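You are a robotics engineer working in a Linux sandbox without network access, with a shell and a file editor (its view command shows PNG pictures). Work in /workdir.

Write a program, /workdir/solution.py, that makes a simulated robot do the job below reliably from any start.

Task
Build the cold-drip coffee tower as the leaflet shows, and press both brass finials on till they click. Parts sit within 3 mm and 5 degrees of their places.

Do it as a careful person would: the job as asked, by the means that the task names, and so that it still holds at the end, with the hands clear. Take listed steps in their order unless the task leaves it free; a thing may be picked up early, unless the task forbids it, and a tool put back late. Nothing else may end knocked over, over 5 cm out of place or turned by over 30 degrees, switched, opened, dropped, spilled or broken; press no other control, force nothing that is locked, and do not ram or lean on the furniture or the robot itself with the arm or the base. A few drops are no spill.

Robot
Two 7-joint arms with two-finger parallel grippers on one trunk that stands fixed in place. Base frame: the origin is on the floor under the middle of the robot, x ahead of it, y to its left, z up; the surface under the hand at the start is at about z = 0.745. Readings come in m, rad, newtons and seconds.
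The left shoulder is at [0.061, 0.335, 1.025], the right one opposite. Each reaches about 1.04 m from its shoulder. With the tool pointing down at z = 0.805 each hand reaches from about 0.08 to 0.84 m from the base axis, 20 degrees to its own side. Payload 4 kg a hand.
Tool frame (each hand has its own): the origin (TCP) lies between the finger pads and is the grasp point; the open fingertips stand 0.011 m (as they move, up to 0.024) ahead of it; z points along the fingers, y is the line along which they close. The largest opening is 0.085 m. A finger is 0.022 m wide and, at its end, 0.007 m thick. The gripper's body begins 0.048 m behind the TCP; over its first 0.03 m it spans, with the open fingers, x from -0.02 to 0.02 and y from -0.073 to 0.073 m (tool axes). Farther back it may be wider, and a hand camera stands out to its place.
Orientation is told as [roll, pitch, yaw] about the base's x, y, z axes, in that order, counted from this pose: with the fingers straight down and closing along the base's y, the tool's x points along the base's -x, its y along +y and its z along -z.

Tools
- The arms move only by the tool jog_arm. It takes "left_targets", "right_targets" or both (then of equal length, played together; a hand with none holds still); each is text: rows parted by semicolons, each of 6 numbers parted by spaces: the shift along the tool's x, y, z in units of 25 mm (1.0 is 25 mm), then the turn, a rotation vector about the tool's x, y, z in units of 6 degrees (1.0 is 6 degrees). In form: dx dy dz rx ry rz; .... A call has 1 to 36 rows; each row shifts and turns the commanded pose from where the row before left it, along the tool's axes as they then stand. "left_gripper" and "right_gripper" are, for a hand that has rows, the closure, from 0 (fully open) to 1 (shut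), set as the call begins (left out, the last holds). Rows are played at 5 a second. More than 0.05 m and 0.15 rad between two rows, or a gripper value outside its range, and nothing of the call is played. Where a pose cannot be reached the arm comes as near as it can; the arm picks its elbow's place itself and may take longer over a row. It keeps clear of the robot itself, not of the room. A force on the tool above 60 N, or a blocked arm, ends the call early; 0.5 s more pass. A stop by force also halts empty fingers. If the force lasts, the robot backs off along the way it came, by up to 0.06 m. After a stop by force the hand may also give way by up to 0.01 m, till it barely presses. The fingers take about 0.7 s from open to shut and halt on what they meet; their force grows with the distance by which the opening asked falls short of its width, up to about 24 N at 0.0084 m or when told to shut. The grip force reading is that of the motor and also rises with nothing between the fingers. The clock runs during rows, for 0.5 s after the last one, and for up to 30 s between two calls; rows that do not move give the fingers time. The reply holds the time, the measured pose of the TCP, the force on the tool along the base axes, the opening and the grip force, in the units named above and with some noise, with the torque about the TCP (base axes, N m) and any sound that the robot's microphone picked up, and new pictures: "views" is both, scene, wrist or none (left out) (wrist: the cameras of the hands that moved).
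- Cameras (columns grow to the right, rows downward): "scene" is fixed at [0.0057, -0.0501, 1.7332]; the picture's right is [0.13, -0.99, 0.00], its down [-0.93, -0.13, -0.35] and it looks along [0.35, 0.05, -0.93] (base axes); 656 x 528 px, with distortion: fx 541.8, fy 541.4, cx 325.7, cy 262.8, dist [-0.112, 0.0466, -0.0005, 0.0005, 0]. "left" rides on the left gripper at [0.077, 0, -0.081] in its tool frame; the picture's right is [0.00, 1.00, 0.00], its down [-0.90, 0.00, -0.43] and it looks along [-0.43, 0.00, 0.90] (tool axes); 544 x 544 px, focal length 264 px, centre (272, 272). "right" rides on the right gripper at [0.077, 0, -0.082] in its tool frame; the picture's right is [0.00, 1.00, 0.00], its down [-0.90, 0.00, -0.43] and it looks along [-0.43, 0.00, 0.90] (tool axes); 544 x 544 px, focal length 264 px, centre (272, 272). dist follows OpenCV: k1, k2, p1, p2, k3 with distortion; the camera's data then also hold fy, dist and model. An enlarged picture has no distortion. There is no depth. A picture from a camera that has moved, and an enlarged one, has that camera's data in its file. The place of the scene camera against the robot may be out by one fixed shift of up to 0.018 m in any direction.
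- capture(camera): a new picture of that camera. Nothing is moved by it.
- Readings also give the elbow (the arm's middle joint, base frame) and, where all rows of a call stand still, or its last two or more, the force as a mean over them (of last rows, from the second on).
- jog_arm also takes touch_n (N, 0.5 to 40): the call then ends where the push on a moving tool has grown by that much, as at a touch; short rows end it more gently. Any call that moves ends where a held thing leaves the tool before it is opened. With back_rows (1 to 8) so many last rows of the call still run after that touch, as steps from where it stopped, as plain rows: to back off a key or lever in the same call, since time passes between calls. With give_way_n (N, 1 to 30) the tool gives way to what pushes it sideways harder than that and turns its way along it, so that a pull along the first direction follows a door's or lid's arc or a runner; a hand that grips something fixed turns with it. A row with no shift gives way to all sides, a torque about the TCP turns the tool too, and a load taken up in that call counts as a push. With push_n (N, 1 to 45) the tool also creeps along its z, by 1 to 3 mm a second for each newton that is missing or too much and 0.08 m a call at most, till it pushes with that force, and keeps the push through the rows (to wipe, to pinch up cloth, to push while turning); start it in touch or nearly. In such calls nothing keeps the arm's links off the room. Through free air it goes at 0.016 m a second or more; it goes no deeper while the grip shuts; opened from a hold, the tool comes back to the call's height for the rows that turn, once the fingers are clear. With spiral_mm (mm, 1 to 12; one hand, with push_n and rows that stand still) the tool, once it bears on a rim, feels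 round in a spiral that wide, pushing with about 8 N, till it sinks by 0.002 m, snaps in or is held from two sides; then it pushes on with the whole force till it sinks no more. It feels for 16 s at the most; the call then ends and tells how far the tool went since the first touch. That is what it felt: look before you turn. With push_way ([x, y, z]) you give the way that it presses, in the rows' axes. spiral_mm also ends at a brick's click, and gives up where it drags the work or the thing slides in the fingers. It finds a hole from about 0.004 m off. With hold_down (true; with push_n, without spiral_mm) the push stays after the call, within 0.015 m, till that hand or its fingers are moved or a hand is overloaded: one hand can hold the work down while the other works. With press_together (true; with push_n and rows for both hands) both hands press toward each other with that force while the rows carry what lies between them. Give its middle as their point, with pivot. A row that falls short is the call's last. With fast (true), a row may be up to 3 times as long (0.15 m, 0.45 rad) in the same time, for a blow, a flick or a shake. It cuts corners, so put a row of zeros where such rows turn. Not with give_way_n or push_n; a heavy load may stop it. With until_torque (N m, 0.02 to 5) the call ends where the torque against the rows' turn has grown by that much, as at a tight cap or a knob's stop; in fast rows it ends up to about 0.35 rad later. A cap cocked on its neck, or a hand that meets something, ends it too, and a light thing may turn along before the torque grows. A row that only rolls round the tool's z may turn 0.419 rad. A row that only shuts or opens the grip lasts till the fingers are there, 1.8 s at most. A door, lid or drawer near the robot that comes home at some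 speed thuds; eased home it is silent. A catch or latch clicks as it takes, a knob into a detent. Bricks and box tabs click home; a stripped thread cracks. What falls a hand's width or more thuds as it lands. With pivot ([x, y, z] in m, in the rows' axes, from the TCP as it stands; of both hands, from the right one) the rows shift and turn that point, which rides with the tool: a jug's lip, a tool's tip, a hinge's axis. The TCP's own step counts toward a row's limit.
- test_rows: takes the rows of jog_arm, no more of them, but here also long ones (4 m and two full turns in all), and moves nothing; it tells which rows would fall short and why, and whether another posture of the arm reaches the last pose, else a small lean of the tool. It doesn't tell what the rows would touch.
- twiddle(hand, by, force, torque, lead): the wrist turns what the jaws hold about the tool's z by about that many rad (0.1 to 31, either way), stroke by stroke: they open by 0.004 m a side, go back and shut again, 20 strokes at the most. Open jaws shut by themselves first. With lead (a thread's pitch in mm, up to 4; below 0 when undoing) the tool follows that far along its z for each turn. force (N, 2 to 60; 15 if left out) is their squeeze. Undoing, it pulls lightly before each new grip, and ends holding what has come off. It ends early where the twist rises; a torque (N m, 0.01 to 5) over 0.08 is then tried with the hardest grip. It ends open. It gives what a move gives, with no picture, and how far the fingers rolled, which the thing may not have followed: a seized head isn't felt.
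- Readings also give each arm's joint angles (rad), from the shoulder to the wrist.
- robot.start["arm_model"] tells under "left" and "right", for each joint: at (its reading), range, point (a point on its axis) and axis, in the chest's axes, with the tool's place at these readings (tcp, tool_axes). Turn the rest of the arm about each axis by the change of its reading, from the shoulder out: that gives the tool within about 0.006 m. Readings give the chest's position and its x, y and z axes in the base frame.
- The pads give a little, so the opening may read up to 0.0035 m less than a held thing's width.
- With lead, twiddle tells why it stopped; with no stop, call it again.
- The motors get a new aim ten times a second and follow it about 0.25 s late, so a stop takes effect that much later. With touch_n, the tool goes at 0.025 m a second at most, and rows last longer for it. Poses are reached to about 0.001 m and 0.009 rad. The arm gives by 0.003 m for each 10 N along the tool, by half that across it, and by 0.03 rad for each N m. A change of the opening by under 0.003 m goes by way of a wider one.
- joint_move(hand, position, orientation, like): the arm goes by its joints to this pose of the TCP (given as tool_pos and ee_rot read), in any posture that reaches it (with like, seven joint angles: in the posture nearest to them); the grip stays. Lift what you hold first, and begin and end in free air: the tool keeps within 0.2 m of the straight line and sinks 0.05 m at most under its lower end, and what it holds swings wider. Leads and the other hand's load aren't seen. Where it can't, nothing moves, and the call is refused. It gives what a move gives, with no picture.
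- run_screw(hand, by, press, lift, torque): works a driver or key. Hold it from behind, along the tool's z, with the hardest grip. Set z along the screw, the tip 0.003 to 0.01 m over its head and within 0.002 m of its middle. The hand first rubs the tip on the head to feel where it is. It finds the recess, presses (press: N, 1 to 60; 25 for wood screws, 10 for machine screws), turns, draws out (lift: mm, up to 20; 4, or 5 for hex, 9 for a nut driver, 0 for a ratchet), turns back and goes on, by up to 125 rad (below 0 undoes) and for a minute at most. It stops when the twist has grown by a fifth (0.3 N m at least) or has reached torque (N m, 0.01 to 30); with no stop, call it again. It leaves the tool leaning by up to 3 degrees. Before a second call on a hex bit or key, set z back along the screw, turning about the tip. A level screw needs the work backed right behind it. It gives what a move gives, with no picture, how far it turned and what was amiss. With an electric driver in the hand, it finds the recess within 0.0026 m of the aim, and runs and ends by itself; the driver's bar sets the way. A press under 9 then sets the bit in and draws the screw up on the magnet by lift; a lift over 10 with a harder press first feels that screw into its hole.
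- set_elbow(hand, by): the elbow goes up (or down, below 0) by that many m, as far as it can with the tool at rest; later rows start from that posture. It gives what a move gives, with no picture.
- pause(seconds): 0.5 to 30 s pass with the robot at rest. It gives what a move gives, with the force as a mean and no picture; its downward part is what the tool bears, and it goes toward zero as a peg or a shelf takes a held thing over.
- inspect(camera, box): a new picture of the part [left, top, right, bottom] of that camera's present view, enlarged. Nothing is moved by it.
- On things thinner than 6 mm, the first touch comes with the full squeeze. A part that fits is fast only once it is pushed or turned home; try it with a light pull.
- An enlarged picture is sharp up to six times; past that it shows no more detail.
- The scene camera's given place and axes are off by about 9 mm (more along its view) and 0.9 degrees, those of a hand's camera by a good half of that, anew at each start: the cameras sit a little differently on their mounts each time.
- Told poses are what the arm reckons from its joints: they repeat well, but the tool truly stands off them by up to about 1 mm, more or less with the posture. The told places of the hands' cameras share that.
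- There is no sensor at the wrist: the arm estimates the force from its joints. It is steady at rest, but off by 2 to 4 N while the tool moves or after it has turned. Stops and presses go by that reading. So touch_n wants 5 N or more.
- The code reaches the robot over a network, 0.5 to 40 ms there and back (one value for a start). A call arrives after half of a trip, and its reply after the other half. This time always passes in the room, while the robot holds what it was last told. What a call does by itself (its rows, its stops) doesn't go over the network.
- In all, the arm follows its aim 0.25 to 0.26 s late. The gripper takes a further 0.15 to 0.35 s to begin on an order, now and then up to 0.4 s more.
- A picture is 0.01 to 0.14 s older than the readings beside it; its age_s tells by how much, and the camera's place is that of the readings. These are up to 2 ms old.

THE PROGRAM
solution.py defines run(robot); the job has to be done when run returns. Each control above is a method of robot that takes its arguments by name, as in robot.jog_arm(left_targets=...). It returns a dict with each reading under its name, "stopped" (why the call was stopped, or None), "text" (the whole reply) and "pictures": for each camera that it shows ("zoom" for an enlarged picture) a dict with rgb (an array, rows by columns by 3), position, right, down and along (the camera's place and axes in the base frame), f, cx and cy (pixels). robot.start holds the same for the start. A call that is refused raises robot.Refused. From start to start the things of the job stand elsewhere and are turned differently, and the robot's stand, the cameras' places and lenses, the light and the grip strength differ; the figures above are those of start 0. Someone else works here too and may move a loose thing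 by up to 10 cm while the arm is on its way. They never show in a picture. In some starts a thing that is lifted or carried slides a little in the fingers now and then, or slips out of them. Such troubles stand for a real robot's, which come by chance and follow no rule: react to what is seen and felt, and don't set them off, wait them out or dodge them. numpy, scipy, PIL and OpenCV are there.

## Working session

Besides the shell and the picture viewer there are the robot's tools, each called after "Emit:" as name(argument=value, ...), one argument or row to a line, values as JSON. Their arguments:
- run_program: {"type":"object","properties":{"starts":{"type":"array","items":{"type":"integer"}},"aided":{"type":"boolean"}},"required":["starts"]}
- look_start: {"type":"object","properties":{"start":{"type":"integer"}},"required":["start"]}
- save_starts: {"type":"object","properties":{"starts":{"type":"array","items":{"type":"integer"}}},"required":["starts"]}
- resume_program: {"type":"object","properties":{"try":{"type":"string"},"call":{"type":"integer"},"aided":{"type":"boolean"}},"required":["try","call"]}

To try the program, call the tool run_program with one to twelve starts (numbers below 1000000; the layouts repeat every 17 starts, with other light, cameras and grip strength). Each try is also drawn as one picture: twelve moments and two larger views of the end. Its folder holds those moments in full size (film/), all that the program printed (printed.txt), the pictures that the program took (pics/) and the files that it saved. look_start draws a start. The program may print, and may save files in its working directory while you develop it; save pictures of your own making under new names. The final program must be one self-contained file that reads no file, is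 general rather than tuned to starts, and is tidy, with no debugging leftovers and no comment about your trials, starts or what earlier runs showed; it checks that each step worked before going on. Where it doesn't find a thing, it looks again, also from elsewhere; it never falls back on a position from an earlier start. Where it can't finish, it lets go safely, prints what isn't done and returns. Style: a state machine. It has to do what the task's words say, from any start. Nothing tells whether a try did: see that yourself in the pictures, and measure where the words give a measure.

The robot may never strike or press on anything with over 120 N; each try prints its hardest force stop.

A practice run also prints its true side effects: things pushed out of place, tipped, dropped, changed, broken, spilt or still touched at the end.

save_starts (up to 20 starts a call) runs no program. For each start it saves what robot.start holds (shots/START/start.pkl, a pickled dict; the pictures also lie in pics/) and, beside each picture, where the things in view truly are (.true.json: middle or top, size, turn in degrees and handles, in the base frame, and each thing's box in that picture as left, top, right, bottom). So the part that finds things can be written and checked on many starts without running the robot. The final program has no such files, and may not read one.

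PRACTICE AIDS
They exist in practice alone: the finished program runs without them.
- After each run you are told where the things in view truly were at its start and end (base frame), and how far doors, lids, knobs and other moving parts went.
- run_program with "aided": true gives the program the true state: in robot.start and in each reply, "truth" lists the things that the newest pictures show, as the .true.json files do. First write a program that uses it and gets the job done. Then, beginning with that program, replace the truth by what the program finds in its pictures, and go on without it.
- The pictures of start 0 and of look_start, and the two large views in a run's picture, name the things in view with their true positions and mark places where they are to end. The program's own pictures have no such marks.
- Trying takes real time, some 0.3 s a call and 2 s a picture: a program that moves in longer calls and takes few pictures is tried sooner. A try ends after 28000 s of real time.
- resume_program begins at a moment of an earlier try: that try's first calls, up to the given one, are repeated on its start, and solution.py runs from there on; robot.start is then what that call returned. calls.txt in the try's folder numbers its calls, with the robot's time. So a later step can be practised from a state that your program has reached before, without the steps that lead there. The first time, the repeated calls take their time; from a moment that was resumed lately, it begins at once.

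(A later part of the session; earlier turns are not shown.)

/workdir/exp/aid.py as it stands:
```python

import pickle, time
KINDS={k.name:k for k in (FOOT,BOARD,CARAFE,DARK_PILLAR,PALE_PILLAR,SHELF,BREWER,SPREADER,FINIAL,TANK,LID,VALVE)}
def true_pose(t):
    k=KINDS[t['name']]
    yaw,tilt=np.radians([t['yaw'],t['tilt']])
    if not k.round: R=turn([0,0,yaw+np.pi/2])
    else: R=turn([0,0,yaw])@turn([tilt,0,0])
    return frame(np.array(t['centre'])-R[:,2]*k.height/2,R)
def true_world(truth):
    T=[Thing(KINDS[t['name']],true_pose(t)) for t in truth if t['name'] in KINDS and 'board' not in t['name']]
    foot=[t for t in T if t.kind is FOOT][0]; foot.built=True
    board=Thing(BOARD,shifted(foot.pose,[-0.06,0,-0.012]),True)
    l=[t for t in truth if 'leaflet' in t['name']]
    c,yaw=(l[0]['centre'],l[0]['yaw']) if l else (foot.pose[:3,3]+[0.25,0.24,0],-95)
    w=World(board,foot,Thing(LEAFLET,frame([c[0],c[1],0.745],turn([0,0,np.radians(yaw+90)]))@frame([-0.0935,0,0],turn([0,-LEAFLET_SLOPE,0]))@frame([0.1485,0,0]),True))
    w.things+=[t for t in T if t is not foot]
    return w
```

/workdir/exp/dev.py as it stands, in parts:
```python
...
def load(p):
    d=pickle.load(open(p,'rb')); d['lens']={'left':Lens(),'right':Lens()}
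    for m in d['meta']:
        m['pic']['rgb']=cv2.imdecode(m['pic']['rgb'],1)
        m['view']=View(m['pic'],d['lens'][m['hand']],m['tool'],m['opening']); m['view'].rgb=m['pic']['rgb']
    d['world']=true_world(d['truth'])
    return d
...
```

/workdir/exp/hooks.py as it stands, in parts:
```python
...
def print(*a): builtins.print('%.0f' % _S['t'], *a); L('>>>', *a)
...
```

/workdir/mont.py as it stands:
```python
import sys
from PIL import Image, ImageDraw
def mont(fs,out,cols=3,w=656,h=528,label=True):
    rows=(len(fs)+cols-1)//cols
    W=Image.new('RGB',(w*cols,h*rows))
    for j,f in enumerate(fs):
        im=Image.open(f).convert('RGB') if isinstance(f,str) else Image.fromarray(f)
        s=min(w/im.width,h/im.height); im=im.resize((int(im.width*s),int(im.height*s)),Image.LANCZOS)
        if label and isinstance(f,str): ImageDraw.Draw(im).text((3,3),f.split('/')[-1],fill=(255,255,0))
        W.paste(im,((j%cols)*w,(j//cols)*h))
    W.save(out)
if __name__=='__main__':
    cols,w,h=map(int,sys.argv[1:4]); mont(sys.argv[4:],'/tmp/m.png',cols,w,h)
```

```bash
cd /workdir; cat exp/final_dev.py; cat exp/dev.py; cat src/f_world.py
```

```text
import pickle,glob,sys,numpy as np
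H=dict(zip(['carafe','long dark pillar','tower shelf','short brew cylinder','drip spreader','short pale pillar','brass finial','tall water tank','tank lid','drip valve rod'],'ca dp sh br sp pp fi ta li ro'.split()))
for a in sys.argv[1:]:
  for f in sorted(glob.glob('/workdir/runs/%s*/shots.pkl'%a)):
    raw=pickle.load(open(f,'rb')); T=max((m['truth'] for m in raw[-4:]),key=len)
    foot=[t for t in T if t['name']=='slate foot']
    if not foot: continue
    c=np.array(foot[0]['centre']); yaw=np.radians(foot[0]['yaw']+90); R=np.array([[np.cos(yaw),-np.sin(yaw)],[np.sin(yaw),np.cos(yaw)]])
    out=[]
    for t in sorted(T,key=lambda t:t['centre'][2]):
        if t['name'] in H:
            d=(np.array(t['centre'])-c)[:2]@R*1000
            if 'pillar' in t['name'] or 'finial' in t['name']: d[1]-=75*np.sign(d[1])
            out.append('%s %+.0f%+.0f%s'%(H[t['name']],d[0],d[1],'/%d'%t['tilt'] if t['tilt'] else ''))
    print(f.split('/')[-2][4:],' '.join(out).replace('-0','.').replace('+0','.'))
import glob,sys,pickle,time
sys.path.insert(0,'/workdir')
for _f in sorted(glob.glob('/workdir/src/*.py'))+['/workdir/exp/aid.py']: exec(compile(open(_f).read(),_f,'exec'))
from mont import mont
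np.set_printoptions(precision=2,suppress=True,linewidth=200)
def load(p):
    d=pickle.load(open(p,'rb')); d['lens']={'left':Lens(),'right':Lens()}
    for m in d['meta']:
        m['pic']['rgb']=cv2.imdecode(m['pic']['rgb'],1)
        m['view']=View(m['pic'],d['lens'][m['hand']],m['tool'],m['opening']); m['view'].rgb=m['pic']['rgb']
    d['world']=true_world(d['truth'])
    return d
def overlay(view,items,up=1,gain=1.4,spacing=0.002,crop=None):
    im=cv2.resize(np.clip(view.rgb*gain,0,255).astype('u1'),None,fx=up,fy=up,interpolation=cv2.INTER_CUBIC)
    for kind,pose in items:
        _,px,_=view.edges(kind,inverse(view.pose)@pose,spacing,[])
        for u,v in px: cv2.circle(im,(int(((u+.5)*up-.5)*16),int(((v+.5)*up-.5)*16)),12,(255,0,255),-1,cv2.LINE_AA,4)
    return im
KINDS = {k.name: k for k in (FOOT, BOARD, LEAFLET, CARAFE, DARK_PILLAR, PALE_PILLAR, SHELF, BREWER, SPREADER, FINIAL, TANK, LID, VALVE)}
class Shots:
    def __init__(s, run):
        s.raw = pickle.load(open(sorted(glob.glob('/workdir/runs/%s*/shots.pkl' % run),key=len)[0], 'rb')); s.lens = {'left': Lens(), 'right': Lens()}
        for m in s.raw: s.lens[m['hand']].seat = m['seat']; s.lens[m['hand']].tint = m['tint']
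    def view(s, i):
        m = s.raw[i]; p = dict(m['pic']); p['rgb'] = cv2.imdecode(p['rgb'], 1)
        v = View(p, s.lens[m['hand']], m['tool'], m['opening']); v.rgb = p['rgb']; v.number = i
        return v
    def world(s, i):
        th = [Thing(KINDS[n], p.copy(), b) for n, p, b in s.raw[i]['things']]
        w = World(*th[:3]); w.things = th; return w
def show(ims, cols, size=544, name='/tmp/m.png'):
    ims = [cv2.resize(im, (size, size), interpolation=cv2.INTER_AREA) for im in ims]
    ims += [ims[0] * 0] * (-len(ims) % cols)
    cv2.imwrite(name, np.vstack([np.hstack(ims[i:i + cols]) for i in range(0, len(ims), cols)])[..., ::-1])
class FakeArm: pass
def replay_gauge(S, i, leeway=0.002, hold=None):
    """Runs Hand.gauge on the saved shot i."""
    m = S.raw[i]; W = S.world(i); v = S.view(i)
    h = Hand.__new__(Hand); h.world = W; h.load = W.things[m['load']]; h.hold = m['hold'].copy() if hold is None else hold
    h.arm = FakeArm(); h.arm.pose = m['tool']; h.arm.opening = m['opening']; h.shoot = lambda pts=None: v
    goal = Berth(*m['goal']); th = Thing(h.load.kind, goal.pose)
    bearers = [t for t in [W.foot] + W.parts(True) if overlap(th, t.solids()) > -0.002]
    r = h.gauge(goal, bearers, leeway)
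    return r, h, v, bearers
def true_of(m, kind, near):
    c = [t for t in m['truth'] if t['name'] == kind.name]
    return np.array(min(c, key=lambda t: np.linalg.norm(np.array(t['centre']) - near))['centre']) if c else np.full(3, np.nan)


# ---------------------------------------------------------------- the work place and ways through it

TRUNK = [box((-0.25, 0.19), (-0.47, 0.47), (0.5, 0.77)), drum(0.11, 0.7, 1.75, -0.09, 0.0),
         box((-0.25, 0.06), (-0.2, 0.2), (1.55, 1.9))]
ROOM = [box((-0.21, 0.62), (-0.67, 0.67), (-0.1, 0.0)), box((-1, 1), (-1.0, -0.64), (-1, 2)),
        box((0.58, 1.0), (-1, 1), (-1, 2))]
LINK_MARGIN, BODY_MARGIN, LOAD_MARGIN, WAY_MARGIN = 0.025, 0.005, 0.008, 0.012
SAG = 0.04  # how far a part may slide down in the fingers on its way


class World:
    """What is known of the table: the board, the foot, and all things (these two and the leaflet among them)."""

    def __init__(self, board, foot, leaflet):
        self.board, self.foot, self.leaflet = self.things = [board, foot, leaflet]

    def solids(self, without=()):
        room = [solid.moved(self.board.pose) for solid in ROOM]
        return room + [solid for thing in self.things if thing not in without for solid in thing.solids()]

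    def opaque(self, without=()):
        return [solid for thing in self.things if thing not in without for solid in thing.opaque()]

    def parts(self, built):
        return [thing for thing in self.things[3:] if thing.built == built]

    def ceiling(self):
        """The height that no loose part reaches, wherever it may be."""
        return self.board.pose[2, 3] + 0.165


class Pilot:
    """Finds and drives clear ways for one arm, with or without a part in its hand."""

    def __init__(self, arm, other):
        self.arm, self.other, self.world = arm, other, None
        self.load, self.hold = None, None
        self.trail = []

    def obstacles(self, without=()):
        return self.world.solids((self.load, *without)) + self.other.solids() + TRUNK

    def spheres(self):
        spheres = hand_spheres(self.arm.opening, BODY_MARGIN)
        if self.load is None:
            return spheres
        skin = place(self.hold, self.load.kind.skin)
        return np.vstack([spheres, np.column_stack([skin, np.full(len(skin), LOAD_MARGIN)])])

    def slack(self, joints, ways, solids):
        """How freely the arm passes each pose of the ways (steps, rows): 1 is ample, under 0 is too tight."""
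        chain = self.arm.chain
        postures, reserves = chain.follow(joints, ways)
        room = clearance(solids, chain.links(postures.reshape(-1, 7)), chain.LINK_RADII, 0.15).reshape(reserves.shape)
        column = drum(0.06, 0.7, self.arm.shoulder[2] + 0.05, *self.arm.shoulder[:2])
        own = np.min([column.distance(ways[..., :3, 3] - back * ways[..., :3, 2]) for back in (0, 0.1, 0.2, 0.31)], 0)
        return np.min([reserves / 0.45, (room - LINK_MARGIN) / 0.1, (own - 0.1) / 0.1, np.ones_like(own)], 0)

    def slack_from_home(self, stations, solids):
        """For rows of poses that are passed in turn: the least slack when the arm comes from home."""
        stations = np.asarray(stations)
        if not len(stations):
            return np.zeros(0)
        lead = np.stack([between(self.arm.home, pose, np.arange(1, 11) / 10) for pose in stations[:, 0]], 1)
        joints = self.arm.chain.follow(np.tile(HOME_JOINTS, (len(stations), 1)), lead)[0][-1]
        return self.slack(joints, stations.transpose(1, 0, 2, 3), solids).min(0)

    def route_slack(self, routes, solids):
        """The least slack on each route from here on; a tight spot at the very start does not count."""
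        ways = [subdivide(self.arm.aim, [self.arm.aim, *route], 0.035, 0.14) for route in routes]
        steps = np.arange(max(map(len, ways)))
        ways = np.stack([way[np.minimum(steps, len(way) - 1)] for way in ways], 1)
        slack = self.slack(np.tile(self.arm.joints, (len(routes), 1)), ways, solids)
        allowance = np.maximum(0, 0.1 - slack[0]) * (steps < 8)[:, None]
        return (slack + allowance).min(0)

    def routes(self, goal):
        start, home = self.arm.aim, self.arm.home
        top = max(start[2, 3], goal[2, 3])

        def raised(pose, height):
            return shifted(pose, UP * max(0.0, height - pose[2, 3]))

        def backed(pose, height):
            return raised(shifted(pose, -0.07 * pose[:3, 2]), height)
        routes = [[goal]]
        for height, (leave, enter) in itertools.product(top + np.array([0, 0.06, 0.14, 0.25]),
                                                        itertools.product((raised, backed), repeat=2)):
            first, last = leave(start, height), enter(goal, height)
            routes += [[first, last, goal], [first, raised(home, height), last, goal]]
            if leave is enter:
                routes.append([first, frame((first[:3, 3] + last[:3, 3]) / 2, home[:3, :3]), last, goal])
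        if goal is home and len(self.trail) < 20:
            routes.append(self.trail[::-1] + [home])
        return routes

    def skimming(self, way, solids, spheres):
        """The area by which a way runs too low.

        An empty hand keeps over the loose parts, as one may have been moved; a load keeps room to sag.
        """
        centres, radii = carried(way[1:], spheres), spheres[:, 3]
        if self.load is None:
            under = self.world.ceiling() - (centres[..., 2] - radii).min(1)
        else:
            skin = slice(-len(self.load.kind.skin), None)
            under = 3 * (WAY_MARGIN - clearance(solids, centres[:, skin] - UP * SAG, radii[skin], WAY_MARGIN))
        return np.maximum(under, 0) @ np.linalg.norm(np.diff(way[:, :2, 3], axis=0), axis=1)

    def scraping(self, route, solids, spheres):
        """By how much any spot of hand or load comes too near to something, and nearer than at the route's ends."""
        centres, radii = carried(subdivide(self.arm.aim, [self.arm.aim, *route], 0.004, 0.02), spheres), spheres[:, 3]
        tight = clearance(solids, centres, radii, 0.003) < 0.003
        tight[[0, -1]] = True
        gaps = clearance(solids, centres[tight].reshape(-1, 1, 3), np.zeros(1), 0.06).reshape(-1, len(radii)) - radii
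        return max(0.0, (np.minimum(gaps[[0, -1]].min(0), 0.003) - 0.001 - gaps).max())

    def find_route(self, goal, then=()):
        """The best clear route to the goal after which the poses in then are still in reach, or None."""
        solids, spheres, start = self.obstacles(), self.spheres(), self.arm.aim

        def room(poses):
            return clearance(solids, carried(poses, spheres), spheres[:, 3], 0.04)

        def toll(gaps, way, route):
            scrape = self.scraping(route, solids, spheres) if gaps.min() < WAY_MARGIN else 0.0
            return len(way) + 150 * (0.04 - gaps).sum() + 5000 * self.skimming(way, solids, spheres) + 50000 * scrape
        least = min(WAY_MARGIN, room(np.array([start, goal])).min() - 0.002)
        ways = sorted(((subdivide(start, route, 0.02, 0.1), route) for route in self.routes(goal)),
                      key=lambda pair: len(pair[0]))
        options = []
        for first in range(0, len(ways), 6):
            batch = [(room(way), way, route) for way, route in ways[first:first + 6]]
            clear = [entry for entry in batch if entry[0].min() >= least]
            slacks = self.route_slack([[*route, *then] for *_, route in clear], solids) if clear else []
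            options += [(toll(*entry) + 60 * (1 - slack), entry[2]) for entry, slack in zip(clear, slacks) if slack > 0]
            if options and min(cost for cost, _ in options) < len(ways[min(first + 6, len(ways) - 1)][0]) + 30:
                break
        options.sort(key=lambda option: option[0])
        return next((route for _, route in options[:5] if self.arm.reaches([*route, *then])), None)

    def drive(self, route, then=()):
        """Follows the route in short stretches; False as soon as the real posture makes the rest too tight."""
        way, solids = list(subdivide(self.arm.aim, route, 0.035, 0.12)), self.obstacles()
        self.trail += [self.arm.aim, *route[:-1]]
        while way:
            slack = self.route_slack([[*way, *then]], solids)[0]
            if slack < -0.1:
                return False
            count = 30 if slack > 0.8 else 6
            stretch, way = way[:count], way[count:]
            if not self.arm.play(stretch + ([] if way else stretch[-1:] * 2)):
                raise Setback(f'the {self.arm.name} arm was stopped on its way: {self.arm.stopped}')
        return True

    def travel(self, goal, then=(), by_home=True):
        """Goes to the goal, if need be by way of the home posture; False if there is no way."""
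        for _ in range(3):
            route = self.find_route(goal, then)
            if route is not None and self.drive(route, then):
                return True
            if route is None:
                if not by_home or self.at_home():
                    break
                self.go_home()
        return False

    def at_home(self):
        return np.abs(self.arm.joints - HOME_JOINTS).max() < 0.15

    def go_home(self):
        if not self.at_home() and not self.travel(self.arm.home, by_home=False):
            self.escape()
        if not self.at_home():
            self.unwind()
        self.trail = []

    def unwind(self):
        """Goes by the joints to the home posture; a way that the robot finds too sweeping is taken in pieces."""
        arm = self.arm
        try:
            arm.swing(HOME_JOINTS)
        except arm.robot.Refused:
            if self.unwinding(arm.joints, self.obstacles(), self.spheres())[0] < 0.02:
                raise
            for joints in np.linspace(arm.joints, HOME_JOINTS, 7)[1:]:
                arm.swing(joints)

    def unwinding(self, joints, solids, spheres):
        """Of the way by the joints from this posture home: the least room for hand and arm, and the tool's sweep."""
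        chain, shares = self.arm.chain, np.linspace(0, 1, 16)
        postures = joints + shares[:, None] * (HOME_JOINTS - joints)
        tools = chain.forward(postures)[0]
        room = min(clearance(solids, carried(tools, spheres), spheres[:, 3], 0.12).min(),
                   clearance(solids, chain.links(postures), chain.LINK_RADII, 0.12).min() + 0.04)
        return room, np.linalg.norm((tools - between(tools[0], tools[-1], shares))[:, :3, 3], axis=1).max()

    def escape(self):
        """Where no route leads home: gets into free air, from where the arm can go on by its joints."""
        solids, spheres, start, home = self.obstacles(), self.spheres(), self.arm.aim, self.arm.home
        routes = []
        for back, height, share, twist in itertools.product((0, 0.06, 0.14), (1.05, 1.2), (0, 0.5, 1), (0, 0.5)):
            aside = shifted(start, -back * start[:3, 2])
            high = shifted(aside, UP * max(0.04, height - aside[2, 3]))
            end = frame(high[:3, 3] + share * (home[:3, 3] - high[:3, 3]), between(start, home, [twist])[0, :3, :3])
            routes.append([aside, between(aside, high, [0.6])[0], end])
        worth = []
        for route, slack in zip(routes, self.route_slack(routes, solids)):
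            way = subdivide(start, route, 0.02, 0.12)
            room = clearance(solids, carried(way, spheres), spheres[:, 3], 0.03)[2:].min()
            onward, sweep = self.unwinding(self.arm.chain.follow(self.arm.joints[None], way[:, None])[0][-1, 0], solids, spheres)
            worth.append(min(room / 0.02, 0.3 + 2 * slack, onward / 0.07, 1) + 0.1 * slack + onward - 0.5 * sweep)
        best = np.argmax(worth)
        self.arm.move(routes[best], **({} if worth[best] > 0.7 else {'step': 0.01, 'touch_n': 12}))
```

```bash
cd /workdir; cat src/g_search.py; ls runs/023_start34; ls runs | wc -l
```

```text
# ---------------------------------------------------------------- searching the table

TABLE_HEIGHT = 0.745
TILE, CELL = 0.042, 0.006


def grid(x, y, step):
    """Points that fill the two ranges, at no height yet."""
    return np.array([(a, b, 0.0) for a in np.arange(x[0], x[1] + 1e-6, step) for b in np.arange(y[0], y[1] + 1e-6, step)])


def peaks(kind, finds, count, apart):
    """Things at the best of the finds (score, middle, axes) that lie apart from each other."""
    things = []
    for _, middle, axes in sorted(finds, key=lambda find: -find[0]):
        if len(things) < count and all(np.linalg.norm(middle - thing.middle()) > apart or
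                                       angle_between(axes[:, 2], thing.pose[:3, 2]) > 0.6 for thing in things):
            things.append(Thing(kind, posed(kind, middle, axes)))
    return things


def find_fixture(kind, turns, middles, views, clues):
    """The best match of a large thing that stands on a known level and turns about the vertical alone."""
    scores = np.vstack([scan(kind, turns, part, clues) for part in np.array_split(middles, len(middles) // 400 + 1)])
    things = peaks(kind, zip(scores.max(1), middles, turns[scores.argmax(1)]), 5, 0.025)
    for thing in things:
        refit(thing, views, (), (0.02, 0.02, 0.002), (0.002, 0.002, 0.15), (0.008, 0.005, 0.003, 0.002))
    verdicts = [judge(thing, views, (), 0.003) for thing in things]
    return max(zip(things, verdicts), key=lambda pair: pair[1].edges + 0.3 * pair[1].colours)


def find_fixtures(views):
    """A world that holds the foot, the board under it and the leaflet."""
    clues = [Clues(view, 0.01) for view in views]
    yaws = np.array([turn(UP * angle * DEG) for angle in range(-32, 33, 4)])
    middles = grid((0.3, 0.85), (-0.35, 0.35), 0.008) + UP * (TABLE_HEIGHT + 0.012) + FOOT.middle
    foot, on_foot = find_fixture(FOOT, yaws, middles, views, clues)
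    board = Thing(BOARD, foot.pose @ frame((-0.06, 0, -0.012)))
    refit(board, views, foot.opaque(), (0.02, 0.02, 0.001), (0.001, 0.001, 0.05), (0.008, 0.005, 0.003, 0.002))
    middles = grid((0.1, 0.5), (-0.55, 0.55), 0.01) + (*foot.pose[:2, 3], TABLE_HEIGHT + 0.1485 * np.sin(LEAFLET_SLOPE))
    leaflet, on_leaflet = find_fixture(LEAFLET, yaws @ turn((0, -LEAFLET_SLOPE, 0)), middles, views, clues)
    if min(on_foot.merit, on_leaflet.merit) < 0:
        raise Setback('the foot and the leaflet are not both in sight')
    return World(board, foot, leaflet)


def calibrate(lens, views, world):
    """Finds from views of the foot how the camera is turned about the fingers; gives the foot's pose as they show it."""
    level = frame((*world.foot.pose[:2, 3], TABLE_HEIGHT + 0.012), turn(UP * turn_of(world.foot.pose[:3, :3])))
    fingers = frame(place(inverse(views[0].told @ lens.seat) @ views[0].tool, (0.011, 0, 0)))

    def seat(values):
        return lens.seat @ fingers @ frame(axes=turn(values[6:])) @ inverse(fingers)
    values, support = fit(FOOT, views, lambda values, view: inverse(view.told @ seat(values)) @ level @ nudge(values),
                          [0.01, 0.01, 0.0005, 1e-4, 1e-4, 0.03] + [0.008] * 3, (0.012, 0.008, 0.005, 0.003, 0.002, 0.001))
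    lens.seat = seat(values)
    points = place(world.board.pose, grid((-0.14, 0.14), (-0.34, 0.34), 0.01) + UP * 0.012)
    shown = [(view, np.rint(pixels[view.shows(pixels)]).astype(int)) for view in views for pixels in [view.project(points)]]
    lens.tint = np.median(np.vstack([view.image[pixels[:, 1], pixels[:, 0]] for view, pixels in shown]), 0)
    return level @ nudge(values), support


def anchor(view, things, blockers=(), reaches=(0.004, 0.003, 0.002, 0.001, 0.0006), spread=(0.0012,) * 3 + (0.005,) * 3):
    """Takes up the arm's small error at this posture, so that the things stand in the view where they are known to."""
    camera = view.pose
    about = frame(camera[:3, 3])

    def drift(values):
        return about @ nudge(values) @ inverse(about)
    values, support = fit(things, [view], lambda values, _: inverse(drift(values) @ camera), spread, reaches, blockers)
    view.drift = drift(values) @ view.drift
    return support


def follow_shift(world, views):
    """Moves the board and the foot, with what stands on them, to where the views show them, if they were pushed."""
    tower = [world.foot, *world.parts(built=True)]
    aboard = [thing for thing in world.parts(built=False) if ground(world, thing.middle()[None])[0] > world.board.pose[2, 3]]
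    for base, *riders in ([world.board, *tower, *aboard], tower):
        seen, blockers = Thing(base.kind, base.pose), world.opaque([base])
        refit(seen, views, blockers, (0.03, 0.03, 0.0002), (1e-4, 1e-4, 0.05), (0.02, 0.012, 0.008, 0.005, 0.003, 0.002))
        gain = judge(seen, views, blockers, 0.002).edges - judge(base, views, blockers, 0.002).edges
        if gain > 0.2 and np.any(np.array(gap(seen.pose, base.pose)) > (0.005, 1.5 * DEG)):
            print(f'The {base.kind.name} has shifted.')
            motion = seen.pose @ inverse(base.pose)
            for thing in (base, *riders):
                thing.pose = motion @ thing.pose


def ground(world, points):
    """The height of the next level under each point: the table, the board, the foot or a shelf."""
    heights = np.full(len(points), world.board.pose[2, 3])
    for thing in world.things:
        if thing.kind in (BOARD, FOOT, SHELF) and thing.pose[2, 2] > 0.99:
            spans, local = thing.kind.slabs[0].spans, place(inverse(thing.pose), points)
            over = (np.abs(local[:, :2]) < spans[:2, 1]).all(1) & (local[:, 2] > spans[2, 1] - 0.002)
            heights[over] = np.maximum(heights[over], thing.pose[2, 3] + spans[2, 1])
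    return heights


def all_tiles(world):
    """Places just over the table and over the shelves that cover all where a part may have come to lie."""
    tiles = [place(world.board.pose, grid((-0.18, 0.46), (-0.63, 0.63), TILE) + UP * 0.032)]
    tiles += [place(thing.pose, grid((0, 0), (-2 * TILE, 2 * TILE), TILE) + UP * 0.02) for thing in world.things if thing.kind is SHELF]
    return np.vstack(tiles)


def candidates(world, kind, tiles, clues, count, askew=False):
    """The likeliest poses at which a part of this kind rests in one of the tiles; if askew, also propped up on one side."""
    cells, finds = grid(*[((CELL - TILE) / 2, (TILE - CELL) / 2)] * 2, CELL), []
    for tilt in {rest + lean for rest in RESTS[kind] for lean in ((-18, 0, 18) if askew else (0,)) if 0 <= rest + lean <= 180}:
        turns, height = rest_turns(kind, tilt)
        for tile in tiles:
            middles = tile + cells
            middles[:, 2] = ground(world, middles) + height
            views = best_views(middles.mean(0), list(clues), 4)
            unrest = sorted(clues[view].restless(middles.mean(0), kind.extent + TILE / 2) for view in views)
            if unrest and unrest[len(unrest) // 2] > 4 * kind.extent:
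                scores = scan(kind, turns, middles, [clues[view] for view in views])
                cell, which = np.unravel_index(scores.argmax(), scores.shape)
                finds.append((scores.max(), middles[cell], turns[which]))
    return peaks(kind, finds, count, 0.02)


def overlap(thing, solids):
    """How deep the thing would stand in the solids."""
    kind = thing.kind
    points = place(thing.pose, np.vstack([kind.middle + share * (kind.skin - kind.middle) for share in (1, 0.6, 0.2)]))
    return -clearance(solids, points[None], np.zeros(len(points)))[0]


def settle(world, thing, views, instead=None):
    """Fits a loose thing to the views; gives its merit there, less a charge for reaching into other things."""
    views, blockers = best_views(thing.middle(), views, 5), world.opaque([thing, instead])
    refit(thing, views, blockers, 0.005, 0.12, (0.004, 0.002, 0.001, 0.0007))
    depth = overlap(thing, world.solids([thing, instead]))
    return judge(thing, views, blockers, 0.0008).merit - 25 * max(depth - 0.002, 0)


def polish(world, thing, views):
    """The same; a thing that seems to reach into another is also tried leaning on it."""
    solids = world.solids([thing])
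    tries = [(settle(world, thing, views), thing)]
    if overlap(thing, solids) > 0.002:
        for heading in np.arange(8) * np.pi / 4:
            lean = min(0.3, 0.009 / thing.kind.extent)
            axes = turn(lean * np.array([np.cos(heading), np.sin(heading), 0])) @ thing.pose[:3, :3]
            leaning = Thing(thing.kind, posed(thing.kind, thing.middle() + UP * 0.006, axes))
            if overlap(leaning, solids) < 0.004:
                tries.append((settle(world, leaning, views, thing), leaning))
    merit, best = max(tries, key=lambda pair: pair[0])
    thing.pose = best.pose
    return merit


def search(world, kinds, views, askew):
    """Looks everywhere for things of these kinds; gives each find with its merit, the best first."""
    clues, offers = {view: Clues(view, 0.004, world.things) for view in views}, []
    for kind in dict.fromkeys(kinds):
        things = candidates(world, kind, all_tiles(world), clues, 4 + 4 * kinds.count(kind) + 6 * askew, askew)
        offers += [(settle(world, thing, views), thing) for thing in things]
    return sorted(offers, key=lambda offer: -offer[0])


def clashes(thing, others):
    """Whether the thing cannot be there together with the others."""
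    return any(max(overlap(thing, other.solids()), overlap(other, thing.solids())) > 0.005 or
               (other.kind is thing.kind and np.linalg.norm(other.middle() - thing.middle()) < 0.009)
               for other in others)


def best_set(world, kinds, offers):
    """Of the offers, at most one thing for each of the kinds: the set that the views bear out best."""
    offers = [(merit, thing) for merit, thing in offers
              if merit > 0 and not clashes(thing, [other for other in world.things if other.kind is thing.kind])]
    choices = [(0.0, [])]
    for kind in kinds:
        choices += [(total + 0.1 + merit, things + [thing]) for total, things in choices for merit, thing in offers
                    if thing.kind is kind and not clashes(thing, things)]
        choices = sorted(choices, key=lambda choice: -choice[0])[:12]
    return choices[0][1]


def aligned(kind, pose, like):
    """The same pose of a part, told by those of its equivalent axes that are nearest to like."""
    axes = pose[:3, :3]
    if kind.round:
        return frame(pose[:3, 3], swung(like[:3, :3], axes[:, 2]))
    halves = [np.diag(signs) for signs in ((1, 1, 1), (-1, -1, 1), (1, -1, -1), (-1, 1, -1))]
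    return posed(kind, place(pose, kind.middle), max((axes @ half for half in halves), key=lambda a: np.trace(a.T @ like[:3, :3])))


def offset(kind, pose, other):
    """How far a part's middle lies from where it would be at the other pose, and by what angle it is turned."""
    pose = aligned(kind, pose, other)
    return place(pose, kind.middle) - place(other, kind.middle), gap(pose, other)[1]


def stock_level(world, thing):
    """The height at which the board's pegs, supports or stand hold the thing, or None if they do not hold it."""
    for kind, at in STOCK:
        home = place(world.board.pose, at)
        if kind is thing.kind and np.linalg.norm(thing.pose[:3, 3] - home) < 0.008 and thing.pose[2, 2] > 0.99:
            return home[2]
    return None


def at_rest(world, thing, views):
    """The nearest pose at which the thing rests on a level, as the views would see it; None if it can only lean there."""
    kind, axis, middle, level = thing.kind, thing.pose[:3, 2], thing.middle(), stock_level(world, thing)
    tilt = DEG * min(RESTS[kind], key=lambda rest: abs(rest * DEG - angle_between(axis, UP))) if level is None else 0.0
    pose = posed(kind, middle, swung(thing.pose[:3, :3], np.sin(tilt) * unit(axis * (1, 1, 0)) + np.cos(tilt) * UP))
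    lift = ground(world, middle[None])[0] - place(pose, kind.skin)[:, 2].min() if level is None else level - pose[2, 3]
    sight = sum((unit(view.pose[:3, 3] - middle) for view in views), 0.2 * UP)
    pose = shifted(pose, lift * sight / sight[2])
    return pose if level is not None or overlap(Thing(kind, pose), world.solids([thing])) < 0.003 else None


def pinpoint(world, thing, views):
    """Fits a thing to the views, at rest on a level unless it clearly lies otherwise; gives the verdict on it."""
    blockers, resting, tries = world.opaque([thing]), at_rest(world, thing, views), []
    starts = [] if resting is None else [(resting, 0.0002, (0.001, 0.001, 0.1), 0.07)]
    if resting is None or np.any(np.array(gap(resting, thing.pose)) > (0.002, 2 * DEG)):
        starts.append((thing.pose, 0.002, 0.05, 0.0))
    for pose, rise, swing, favour in starts:
        trial = Thing(thing.kind, pose)
        refit(trial, views, blockers, (0.004, 0.004, rise), swing, (0.003, 0.002, 0.001, 0.0006))
        verdict = judge(trial, views, blockers, 0.0008)
        tries.append((verdict.merit + favour, verdict, trial.pose))
    _, verdict, thing.pose = max(tries, key=lambda entry: entry[0])
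    return verdict


def socket_shows(world, finial, views):
    """Whether a standing finial turns its socket up: flat brass is evenly lit, the cone and the socket are not."""
    inner, outer = (np.vstack([ring(finial.middle()[:2], radius, finial.middle()[2] + 0.012, 0.001)[0] for radius in radii])
                    for radii in ((0.002, 0.0045), (0.0082, 0.009)))
    unevenness = np.full(2, 1e-3)
    for view in views:
        if view.shows(view.project(outer)).all() and not blocked(world.opaque([finial]), outer, view.pose[:3, 3]).any():
            unevenness += [view.image[(*np.rint(view.project(points)).astype(int).T[::-1], 0)].std() for points in (inner, outer)]
    return unevenness[0] > 0.8 * unevenness[1] if unevenness.sum() > 0.01 else finial.pose[2, 2] < 0


def trace_finial(finial, view):
    """Turns a finial so that its outline covers the patch of brass colour at its place, if one of its rests does."""
    middle, brass = finial.middle(), (likeness(view.image - view.lens.tint, 'brass') > 0.5).astype(np.uint8)
    contours = cv2.findContours(cv2.morphologyEx(brass, cv2.MORPH_CLOSE, np.ones((7, 7))), cv2.RETR_EXTERNAL, cv2.CHAIN_APPROX_SIMPLE)[0]
    patches = [cv2.convexHull(contour.astype(np.float32)) for contour in contours if cv2.contourArea(contour) > 50]
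    patch = max(patches, key=lambda hull: cv2.pointPolygonTest(hull, view.project(middle).tolist(), True), default=None)
    rates = (view.project(middle + 1e-3 * np.eye(3)[:2]) - view.project(middle)).T / 1e-3

    def centroid(hull):
        moments = cv2.moments(hull)
        return np.array([moments['m10'], moments['m01']]) / moments['m00']
    best = 0.8
    for tilt, heading in [(0, 0), *((90, heading) for heading in range(0, 360, 5))] if patches else ():
        pose = posed(FINIAL, middle, turn(UP * heading * DEG) @ turn((0, tilt * DEG, 0)))
        hull = cv2.convexHull(view.project(place(pose, FINIAL.skin)).astype(np.float32))
        shift = centroid(patch) - centroid(hull)
        shared = cv2.intersectConvexConvex(patch, hull + shift.astype(np.float32))[0]
        match = shared / (cv2.contourArea(patch) + cv2.contourArea(hull) - shared)
        if match > best:
            best, finial.pose = match, shifted(pose, (*np.linalg.solve(rates, shift), 0))


def identify(world, thing, views):
    """Tries every way in which the thing may rest at its place, and keeps the best; gives its merit."""
    kind = thing.kind
    if stock_level(world, thing) is not None and pinpoint(world, thing, views).merit > 0.15:
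        return pinpoint(world, thing, views).merit
    clues = {view: Clues(view, 0.003, [other for other in world.things if other is not thing]) for view in views}
    tiles = grid((-TILE / 2, TILE / 2), (-TILE / 2, TILE / 2), TILE) + thing.middle() + UP * 0.01

    def contest(rivals):
        entries = [(merit - 0.01, rival) for rival in rivals for merit in [settle(world, rival, views, thing)] if merit > 0]
        best = max([(settle(world, thing, views), thing), *entries], key=lambda entry: entry[0])[1]
        thing.pose = aligned(kind, best.pose, thing.pose)
    contest(candidates(world, kind, tiles, clues, 6))
    if kind is FINIAL:
        trace_finial(thing, views[0])
        settle(world, thing, views)
        if abs(thing.pose[2, 2]) > 0.95:
            thing.pose = posed(kind, thing.middle(), turn((np.pi * socket_shows(world, thing, views), 0, 0)))
    return polish(world, thing, views)


def stays(world, thing, views):
    """Whether a loose thing is still where it was; one that the views hardly show is taken to be."""
    before = thing.pose
    verdict = pinpoint(world, thing, best_views(thing.middle(), views, 4))
    if verdict.exposure < 0.45 or verdict.merit < 0:
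        thing.pose = before
    return verdict.exposure < 0.45 or verdict.merit > -0.06


def misfit(world, thing, views, trusted):
    """How far a part is from its place in the tower, as a share of what is allowed, and the pose at which it shows.

    The share is infinite if the part is not there; a trusted one counts as there unless the views speak against it.
    """
    views, blockers, tries = best_views(thing.middle(), views, 4), world.opaque([thing]), []
    views = [view for view in views if judge(thing, [view], blockers).exposure > 0.3]
    if not views:
        return (0.0 if trusted else np.inf), thing.pose
    for raised in (0, 0.005, 0.012):
        trial = Thing(thing.kind, shifted(thing.pose, UP * raised))
        refit(trial, views, blockers, (0.002, 0.002, 0.002), 0.04, (0.002, 0.0012, 0.0008, 0.0005))
        tries.append((judge(trial, views, blockers).merit + (0 if raised else 0.04), trial))
    merit, trial = max(tries, key=lambda pair: pair[0])
    shift, angle = offset(thing.kind, trial.pose, thing.pose)
    share = max(np.linalg.norm(shift[:2]) / 0.004, shift[2] / 0.003, angle / max(4 * DEG, 0.002 / thing.kind.extent))
    return (share if merit > (-0.08 if trusted else 0.08) else np.inf), trial.pose
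calls.txt
film
film.png
log.txt
pics
printed.txt
shots.pkl
solution.py
64
```

```bash
cd /workdir; cat > exp/final_dev.py <<'E'
import pickle,glob,sys,numpy as np
H=dict(zip(['carafe','long dark pillar','tower shelf','short brew cylinder','drip spreader','short pale pillar','brass finial','tall water tank','tank lid','drip valve rod'],'ca dp sh br sp pp fi ta li ro'.split()))
for a in sys.argv[1:]:
  for f in sorted(glob.glob('/workdir/runs/%s*/shots.pkl'%a)):
    raw=pickle.load(open(f,'rb')); T=max((m['truth'] for m in raw[-4:]),key=len)
    foot=[t for m in raw for t in m['truth'] if t['name']=='slate foot'][-1:]
    if not foot: continue
    c=np.array(foot[0]['centre']); yaw=np.radians(foot[0]['yaw']+90); R=np.array([[np.cos(yaw),-np.sin(yaw)],[np.sin(yaw),np.cos(yaw)]])
    if R[0,0]<0: R=-R
    out=[]
    for t in sorted(T,key=lambda t:t['centre'][2]):
        if t['name'] in H:
            d=(np.array(t['centre'])-c)[:2]@R*1000
            if 'pillar' in t['name'] or 'finial' in t['name']: d[1]-=75*np.sign(d[1])
            out.append('%s %+.0f%+.0f%s'%(H[t['name']],d[0],d[1],'/%d'%t['tilt'] if t['tilt'] else ''))
    print(f.split('/')[-2],' '.join(out).replace('-0','.').replace('+0','.'))
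E
python3 exp/final_dev.py 020 021 022 023; python3 - <<'E'
import pickle
raw=pickle.load(open('/workdir/runs/023_start34/shots.pkl','rb'))
print(raw[-1]['truth'][:2])
E
grep -A14 'PLAN 1[123] ' runs/023_start34/log.txt | cut -c1-170 | sed 's/  */ /g'
```

```text
020_start18 ca -1-1 dp .. dp .. sh .. br +1+1 sp .. pp .. pp .. sh .. fi .. fi .. ta .. ro .+1 li .+1
020_start19 ca .+1 dp .. dp .. sh .. br .-1 sp .-2 pp .-1 pp .-1 sh .. fi .-1 fi .-1 ta +1. ro +1-1 li +1.
020_start20 ca .. dp .. dp .. sh +1. br +1. sp +1-1 pp +1. pp .. sh +1. fi +1. fi .. ta +1+1 ro +1. li +1.
020_start22 ca +1. dp .. dp .. sh +1+1 br +1+1 sp +2+1 pp +1. pp .. sh .+1 fi +1. fi .. ta +1+2 ro +1. li +1+1
021_start25 ca .. dp .. dp .. sh +1+1 br .+1 sp .+2 pp +1. pp .. sh +1. fi +1. fi .. ta +1. ro +1-1 li +1.
021_start27 ca .. dp .. dp .. sh .. br -1. sp -1-1 pp .+1 pp .. sh .. fi .+1 fi .. ta .. ro -1-1 li -1-1
021_start28 ca +1. dp .. dp .. sh .. br -1. sp .. pp .. pp .. sh .+1 fi .. fi .. ta .+2 ro -1+1 li .+1
021_start81 ca .. dp .+1 dp .. sh .. br .. sp .. pp .+1 pp .. sh .. fi .+1 fi .. ta +1-1 ro +1-2 li +1-1
022_start23 ca +1. dp .. dp .. sh .. br +1. sp +1-1 pp .+1 pp .. sh .+1 fi .+1 fi .. ta +1+2 ro +1+3 li +1+2
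022_start29 fi +90-303 fi -86-323 li -48-319 ta +132-151 ro -160-290 ca +1. dp .. dp .. sh .. br .. sp .-1 pp .+1 pp .-1 sh +1.
022_start32 li -77-283 fi +25-193/134 ta -17-415 ro -157-291 ca +1-1 dp .-1/1 dp .+5/5 sh -2+11/9 br -3+14/9 pp +1+19/9 sp -4+22/9 pp -7+23/9 sh -3+28/9 fi +2+29/9
022_start43 ca +1+1 dp .. dp .. sh .. br .-1 sp .-2 pp .. pp .-1 sh .-1 fi .. fi .-1 ta .-1 ro .-2 li .-1
022_start64 ca +1. dp .. dp .. sh +1. br +1+1 sp +1+1 pp .+1 pp +1. sh +1+1 fi .+1 fi +1. ta +1+1 ro .+2 li +1+2
022_start67 ca .+1 dp .. dp .. sh .. br +1-1 sp +1-1 pp .. pp .. sh +1. fi .. fi .. ta +1. ro +2+1 li +1.
023_start29 ca +1. dp .. dp .. sh .+1 br .. sp .-1 pp .. pp .. sh .+1 fi .. fi .. ta +1+1 ro -1. li .+1
023_start32 ca .+1 dp .. dp .. sh .. br .. sp .-1 pp .. pp .. sh .. fi .. fi .. ta .+1 ro -1+1 li -1+1
023_start34 ca .. dp .. dp .. sh .. br +1+1 sp +1+1 pp .+1 pp +1+1 sh +1+1 fi .+1 fi +1+1 ta +1+2 ro +2+3 li +2+2
023_start36 ca +1. dp .. dp .. sh +1+1 br +1+1 sp .+1 pp .+1 pp .. sh +1. fi .. fi .+1 ta +1+1 ro +1+1 li +1+1
023_start37 ca .+1 dp .. dp .+1 sh .. br .+1 sp .. pp +1. pp .. sh +1+1 fi .. fi +1. ta +1+2 ro +1+2 li +1+2
023_start38 ca .. dp .. dp .. sh .. br +1. sp +2-1 pp .. pp .. sh +1. fi .. fi .. ta +1-1 ro .. li +1-1
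[{'name': 'carafe', 'centre': [0.445, -0.025, 0.827], 'size': [0.06, 0.06, 0.101], 'yaw': -125.0, 'tilt': 0, 'foot_top_z': [0.777, 0.878]}, {'name': 'long dark pillar', 'centre': [0.445, -0.1, 0.852], 'size': [0.024, 0.024, 0.151], 'yaw': -105.0, 'tilt': 0, 'foot_top_z': [0.777, 0.928]}]
 994 PLAN 11 tall water tank [0.56, -0.096, 0.805] right (60.0, True) cost 3.0 105/59 104/59 bearers 1 cpu 8 call 503
 1009 identify #102 0.32 tilt 0
 1009 confirm True [ 0.8 -0.5 0. ] err [ 1.4 -1.1 0.6] tilt 0/0
 1015 identify #103 0.25 tilt 0
 1015 confirm True [ 0.8 -0.6 0.1] err [ 1.4 -1.2 0.6] tilt 0/0
 1030 gauge #104 slid [0.6 0.1 0.1] 0.3 deg drift [-1.2 -0.2 0.4] to go [ 0.8 1. -88.6] err [ 1.1 -1.3 1.2] tilt 0/0
 1035 gauge #105 slid [-0.1 -0.1 0.2] 0.1 deg drift [-1.2 -0.8 0.2] to go [ 0.6 0.1 -28.1] err [ 1.2 -1.8 0.9] tilt 0/0
 1044 down [0.3 0.2 1.2] F [ 1.6 -0.3 -0.9] open 58.8 
 1048 misfit tall water tank [106] 0.28 [0.7 0.9 0.6] 0.1 err [-0.3 -2.5 1. ] tilt 0/0
 1048 PLAN 12 tank lid [0.436, -0.345, 0.767] right (7.5, True) cost 6.1 30/7 44/7 bearers 1 cpu 7 call 528
 1061 identify #108 0.56 tilt 1
 1061 confirm True [0. 0.5 0. ] err [ 0.3 -1.3 0.6] tilt 0/0
 1066 identify #109 0.52 tilt 2
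 1066 confirm True [0. 0.5 0. ] err [ 0.3 -1.3 0.6] tilt 0/0
 1084 gauge #110 slid [ 0.3 -0.1 -2.7] 0.4 deg drift [-1. -1.5 0.1] to go [ -0.5 2.5 -69.7] err [ 0.1 -1.4 2.6] tilt 0/2
 1088 gauge #111 slid [ 0. -0.1 -0.1] 0.0 deg drift [-1.3 -1.7 -0.5] to go [ 0.6 0.1 -11. ] err [ 0.3 -0.8 2.5] tilt 0/2
 1093 down [ 0.5 -0.1 1.8] F [ 0.8 0.5 -1.1] open 59.5 
 1097 misfit tank lid [112] 0.32 [ 0.9 -0.2 0.5] 1.3 err [-1.3 -2.5 1. ] tilt 0/0
 1097 PLAN 13 drip valve rod [0.285, -0.316, 0.816] right (45.0, False) cost 6.6 149/44 89/44 bearers 2 cpu 9 call 553
 1113 identify #114 0.45 tilt 0
 1113 confirm True [ 0.4 0.7 -0.4] err [ 0.4 -0.4 0.1] tilt 0/0
 1124 identify #115 0.46 tilt 0
 1124 confirm True [ 0.4 0.7 -0.3] err [ 0.4 -0.5 0.1] tilt 0/0
 1140 gauge #116 slid [ 0.3 -0.6 -0.1] 0.8 deg drift [-1.5 -1.1 -0.1] to go [ 1.2 2.9 -161.5] err [ 0.8 -2. 2.3] tilt 1/1
 1146 gauge #117 slid [-0.2 -0.3 -0.4] 0.1 deg drift [-1.1 -1.3 -0.5] to go [ 0.2 -1. -99.8] err [ 0.5 -2.3 2.7] tilt 1/1
 1160 down [ 0.6 -0.3 1.3] F [ 0.1 -0.2 -0.2] open 17.5 
 1164 misfit drip valve rod [118] inf [0.8 0.6 0.3] 0.4 err [-1.3 -3.5 0.5] tilt 0/0
 1164 REVIEW call 584
 1187 misfit drip valve rod [119, 120, 121, 122] 0.43 [1.2 1.2 0.2] 0.5 err [-1.3 -3.5 0.5] tilt 0/0
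 1187 misfit brass finial [119, 120, 121, 122] 0.24 [-0.5 -0.8 0.3] 1.7 err [ 0.6 -1.5 0. ] tilt 0/0
 1187 misfit brass finial [119, 120, 121, 122] 0.24 [-0.2 -0.6 0.2] 1.7 err [-0.3 -1.5 0. ] tilt 0/0
 1187 FINISH call 606
 1200 >>> The tower is built and both finials clicked.
```

```bash
cd /workdir; cat exp/bias2.py; cat exp/bias_show.py; ls -d runs/0[12]* | awk -F_ '{print $1}' | uniq -c; for d in runs/01[5-9]*; do ls $d/shots.pkl 2>/dev/null; done
```

```text
exec(open('/workdir/exp/dev.py').read())
DX,DZ=map(float,sys.argv[2].split(",")); _fp=finger_pads
def finger_pads(o):
    k=_fp(o); return Kind('p',[Slab(s.spans*1000+np.array([[DX],[0],[DZ]]),'grey') for s in k.slabs])
def recal(S):
    W=S.world(8); feet=[]
    for name in('left','right'):
        idx=[i for i,m in enumerate(S.raw[:24]) if m['hand']==name and m['state']=='orient']
        L=S.lens[name]; old=L.seat.copy(); m=S.raw[idx[0]]
        L.seat=np.eye(4); view=S.view(idx[0]).unmasked(); s0=S.raw[idx[1]]['seat']
        start=np.r_[s0[:3,3],turn_of(s0[:3,:3])]
        values,sup=fit(finger_pads(m['opening']),[view],lambda values,_:inverse(view.told@nudge(values))@view.tool,[0.007,0.007,0.01]+[0.004]*3,(0.0005,0.0003,0.0002),(),start+np.r_[(inverse(view.told)@view.tool)[:3,:3]@[DX,0,DZ]/1000,0,0,0])
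        L.seat=nudge(values); views=[S.view(i) for i in idx[1:]]
        calibrate(L,views[:5],W); foot,sup=calibrate(L,views,W); feet.append(foot)
    return between(*feet,[0.5])[0],feet
rows=[]
for run in sys.argv[3:]:
    S=Shots(run); foot,both=recal(S); _w=S.world
    mot=foot@inverse(S.world(25).foot.pose)
    tf=[np.array(t['centre']) for mm in S.raw[:20] for t in mm['truth'] if t['name']=='slate foot'][-1]
    print(run,(place(both[0],FOOT.middle)-tf)*1000,(place(both[1],FOOT.middle)-tf)*1000,flush=True)
    for m in S.raw[20:]:
        if m['things']: m['things']=[(n,mot@p if b or j<2 else p,b) for j,(n,p,b) in enumerate(m['things'])]
        if m['goal']: m['goal']=(mot@m['goal'][0],m['goal'][1])
    for i,m in enumerate(S.raw[:-1]):
        if m['state']!='seat' or S.raw[i+1]['state']!='check' or m['goal'][0][2,3]<0.77: continue
        feet=[np.array(t['centre']) for mm in S.raw[:i+1] for t in mm['truth'] if t['name']=='slate foot']
        r,h,v,b=replay_gauge(S,i,0.002); k=h.load.kind; W=h.world
        goal=place(m['goal'][0],k.middle); tg=goal-W.foot.middle()+feet[-1]-[0,0,0.0]
        tl=true_of(m,k,h.load.middle()); fin=true_of(S.raw[i+1],k,goal); tg[2]=goal[2]-W.foot.pose[2,3]+0.757
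        dev=np.nanmean([true_of(m,t.kind,t.middle())-(t.middle()-W.foot.middle()+feet[-1]) for t in (b[-1:] if k is not SHELF else [t for t in b if t.kind is not BREWER][-2:])],0)*(1,1,0) if b and b[-1].kind is not FOOT else np.zeros(3)
        if k is VALVE: dev=(true_of(m,LID,goal)-(goal-W.foot.middle()+feet[-1]))*(1,1,0)
        tg=tg+np.nan_to_num(dev)
        bl=h.load.middle(); bg=place(r@inverse(m['tool']),bl)
        z=m['tool'][:3,2]; a=unit(z*(1,1,0)+0.01*m['tool'][:3,0]*(1,1,0)); F=np.array([a,np.cross(UP,a),UP])
        rows.append(dict(kind=k.name,run=run,hand=m['hand'],lean=np.degrees(np.arccos(-z[2])),above=m['tool'][2,0]>0,load=F@(bl-tl)*1000,goal=F@(bg-tg)*1000,fin=F@(fin-tg)*1000,i=i))
pickle.dump(rows,open(sys.argv[1],'wb'))
import pickle,numpy as np
np.set_printoptions(precision=1,suppress=True)
R=pickle.load(open('/tmp/r1','rb'))+pickle.load(open('/tmp/r2','rb'))
R=[r for r in R if np.isfinite(r['load']).all() and np.abs(r['fin']).max()<6 and np.abs(r['load']).max()<8]
for key in sorted(set((r['kind'],r['above']) for r in R)):
    X=[r for r in R if (r['kind'],r['above'])==key]
    g=lambda n:np.array([r[n] for r in X]); net=g('goal')-g('load')
    print('%-20s'%key[0],int(key[1]),'%2d'%len(X),'lean %2.0f'%g('lean').mean(),'load',g('load').mean(0),'goal',g('goal').mean(0),'net',net.mean(0),'sd',net.std(0),'final',g('fin').mean(0)[:2],g('fin').std(0)[:2])
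      4 runs/010
      9 runs/011
      1 runs/012
      5 runs/013
      1 runs/014
      3 runs/015
      3 runs/016
      4 runs/017
      1 runs/018
      1 runs/019
      4 runs/020
      4 runs/021
      6 runs/022
      6 runs/023
runs/015_start21/shots.pkl
runs/015_start30/shots.pkl
runs/015_start31/shots.pkl
runs/016_start33/shots.pkl
runs/016_start47/shots.pkl
runs/016_start48/shots.pkl
runs/017_start24/shots.pkl
runs/017_start26/shots.pkl
runs/017_start50/shots.pkl
runs/017_start64/shots.pkl
```

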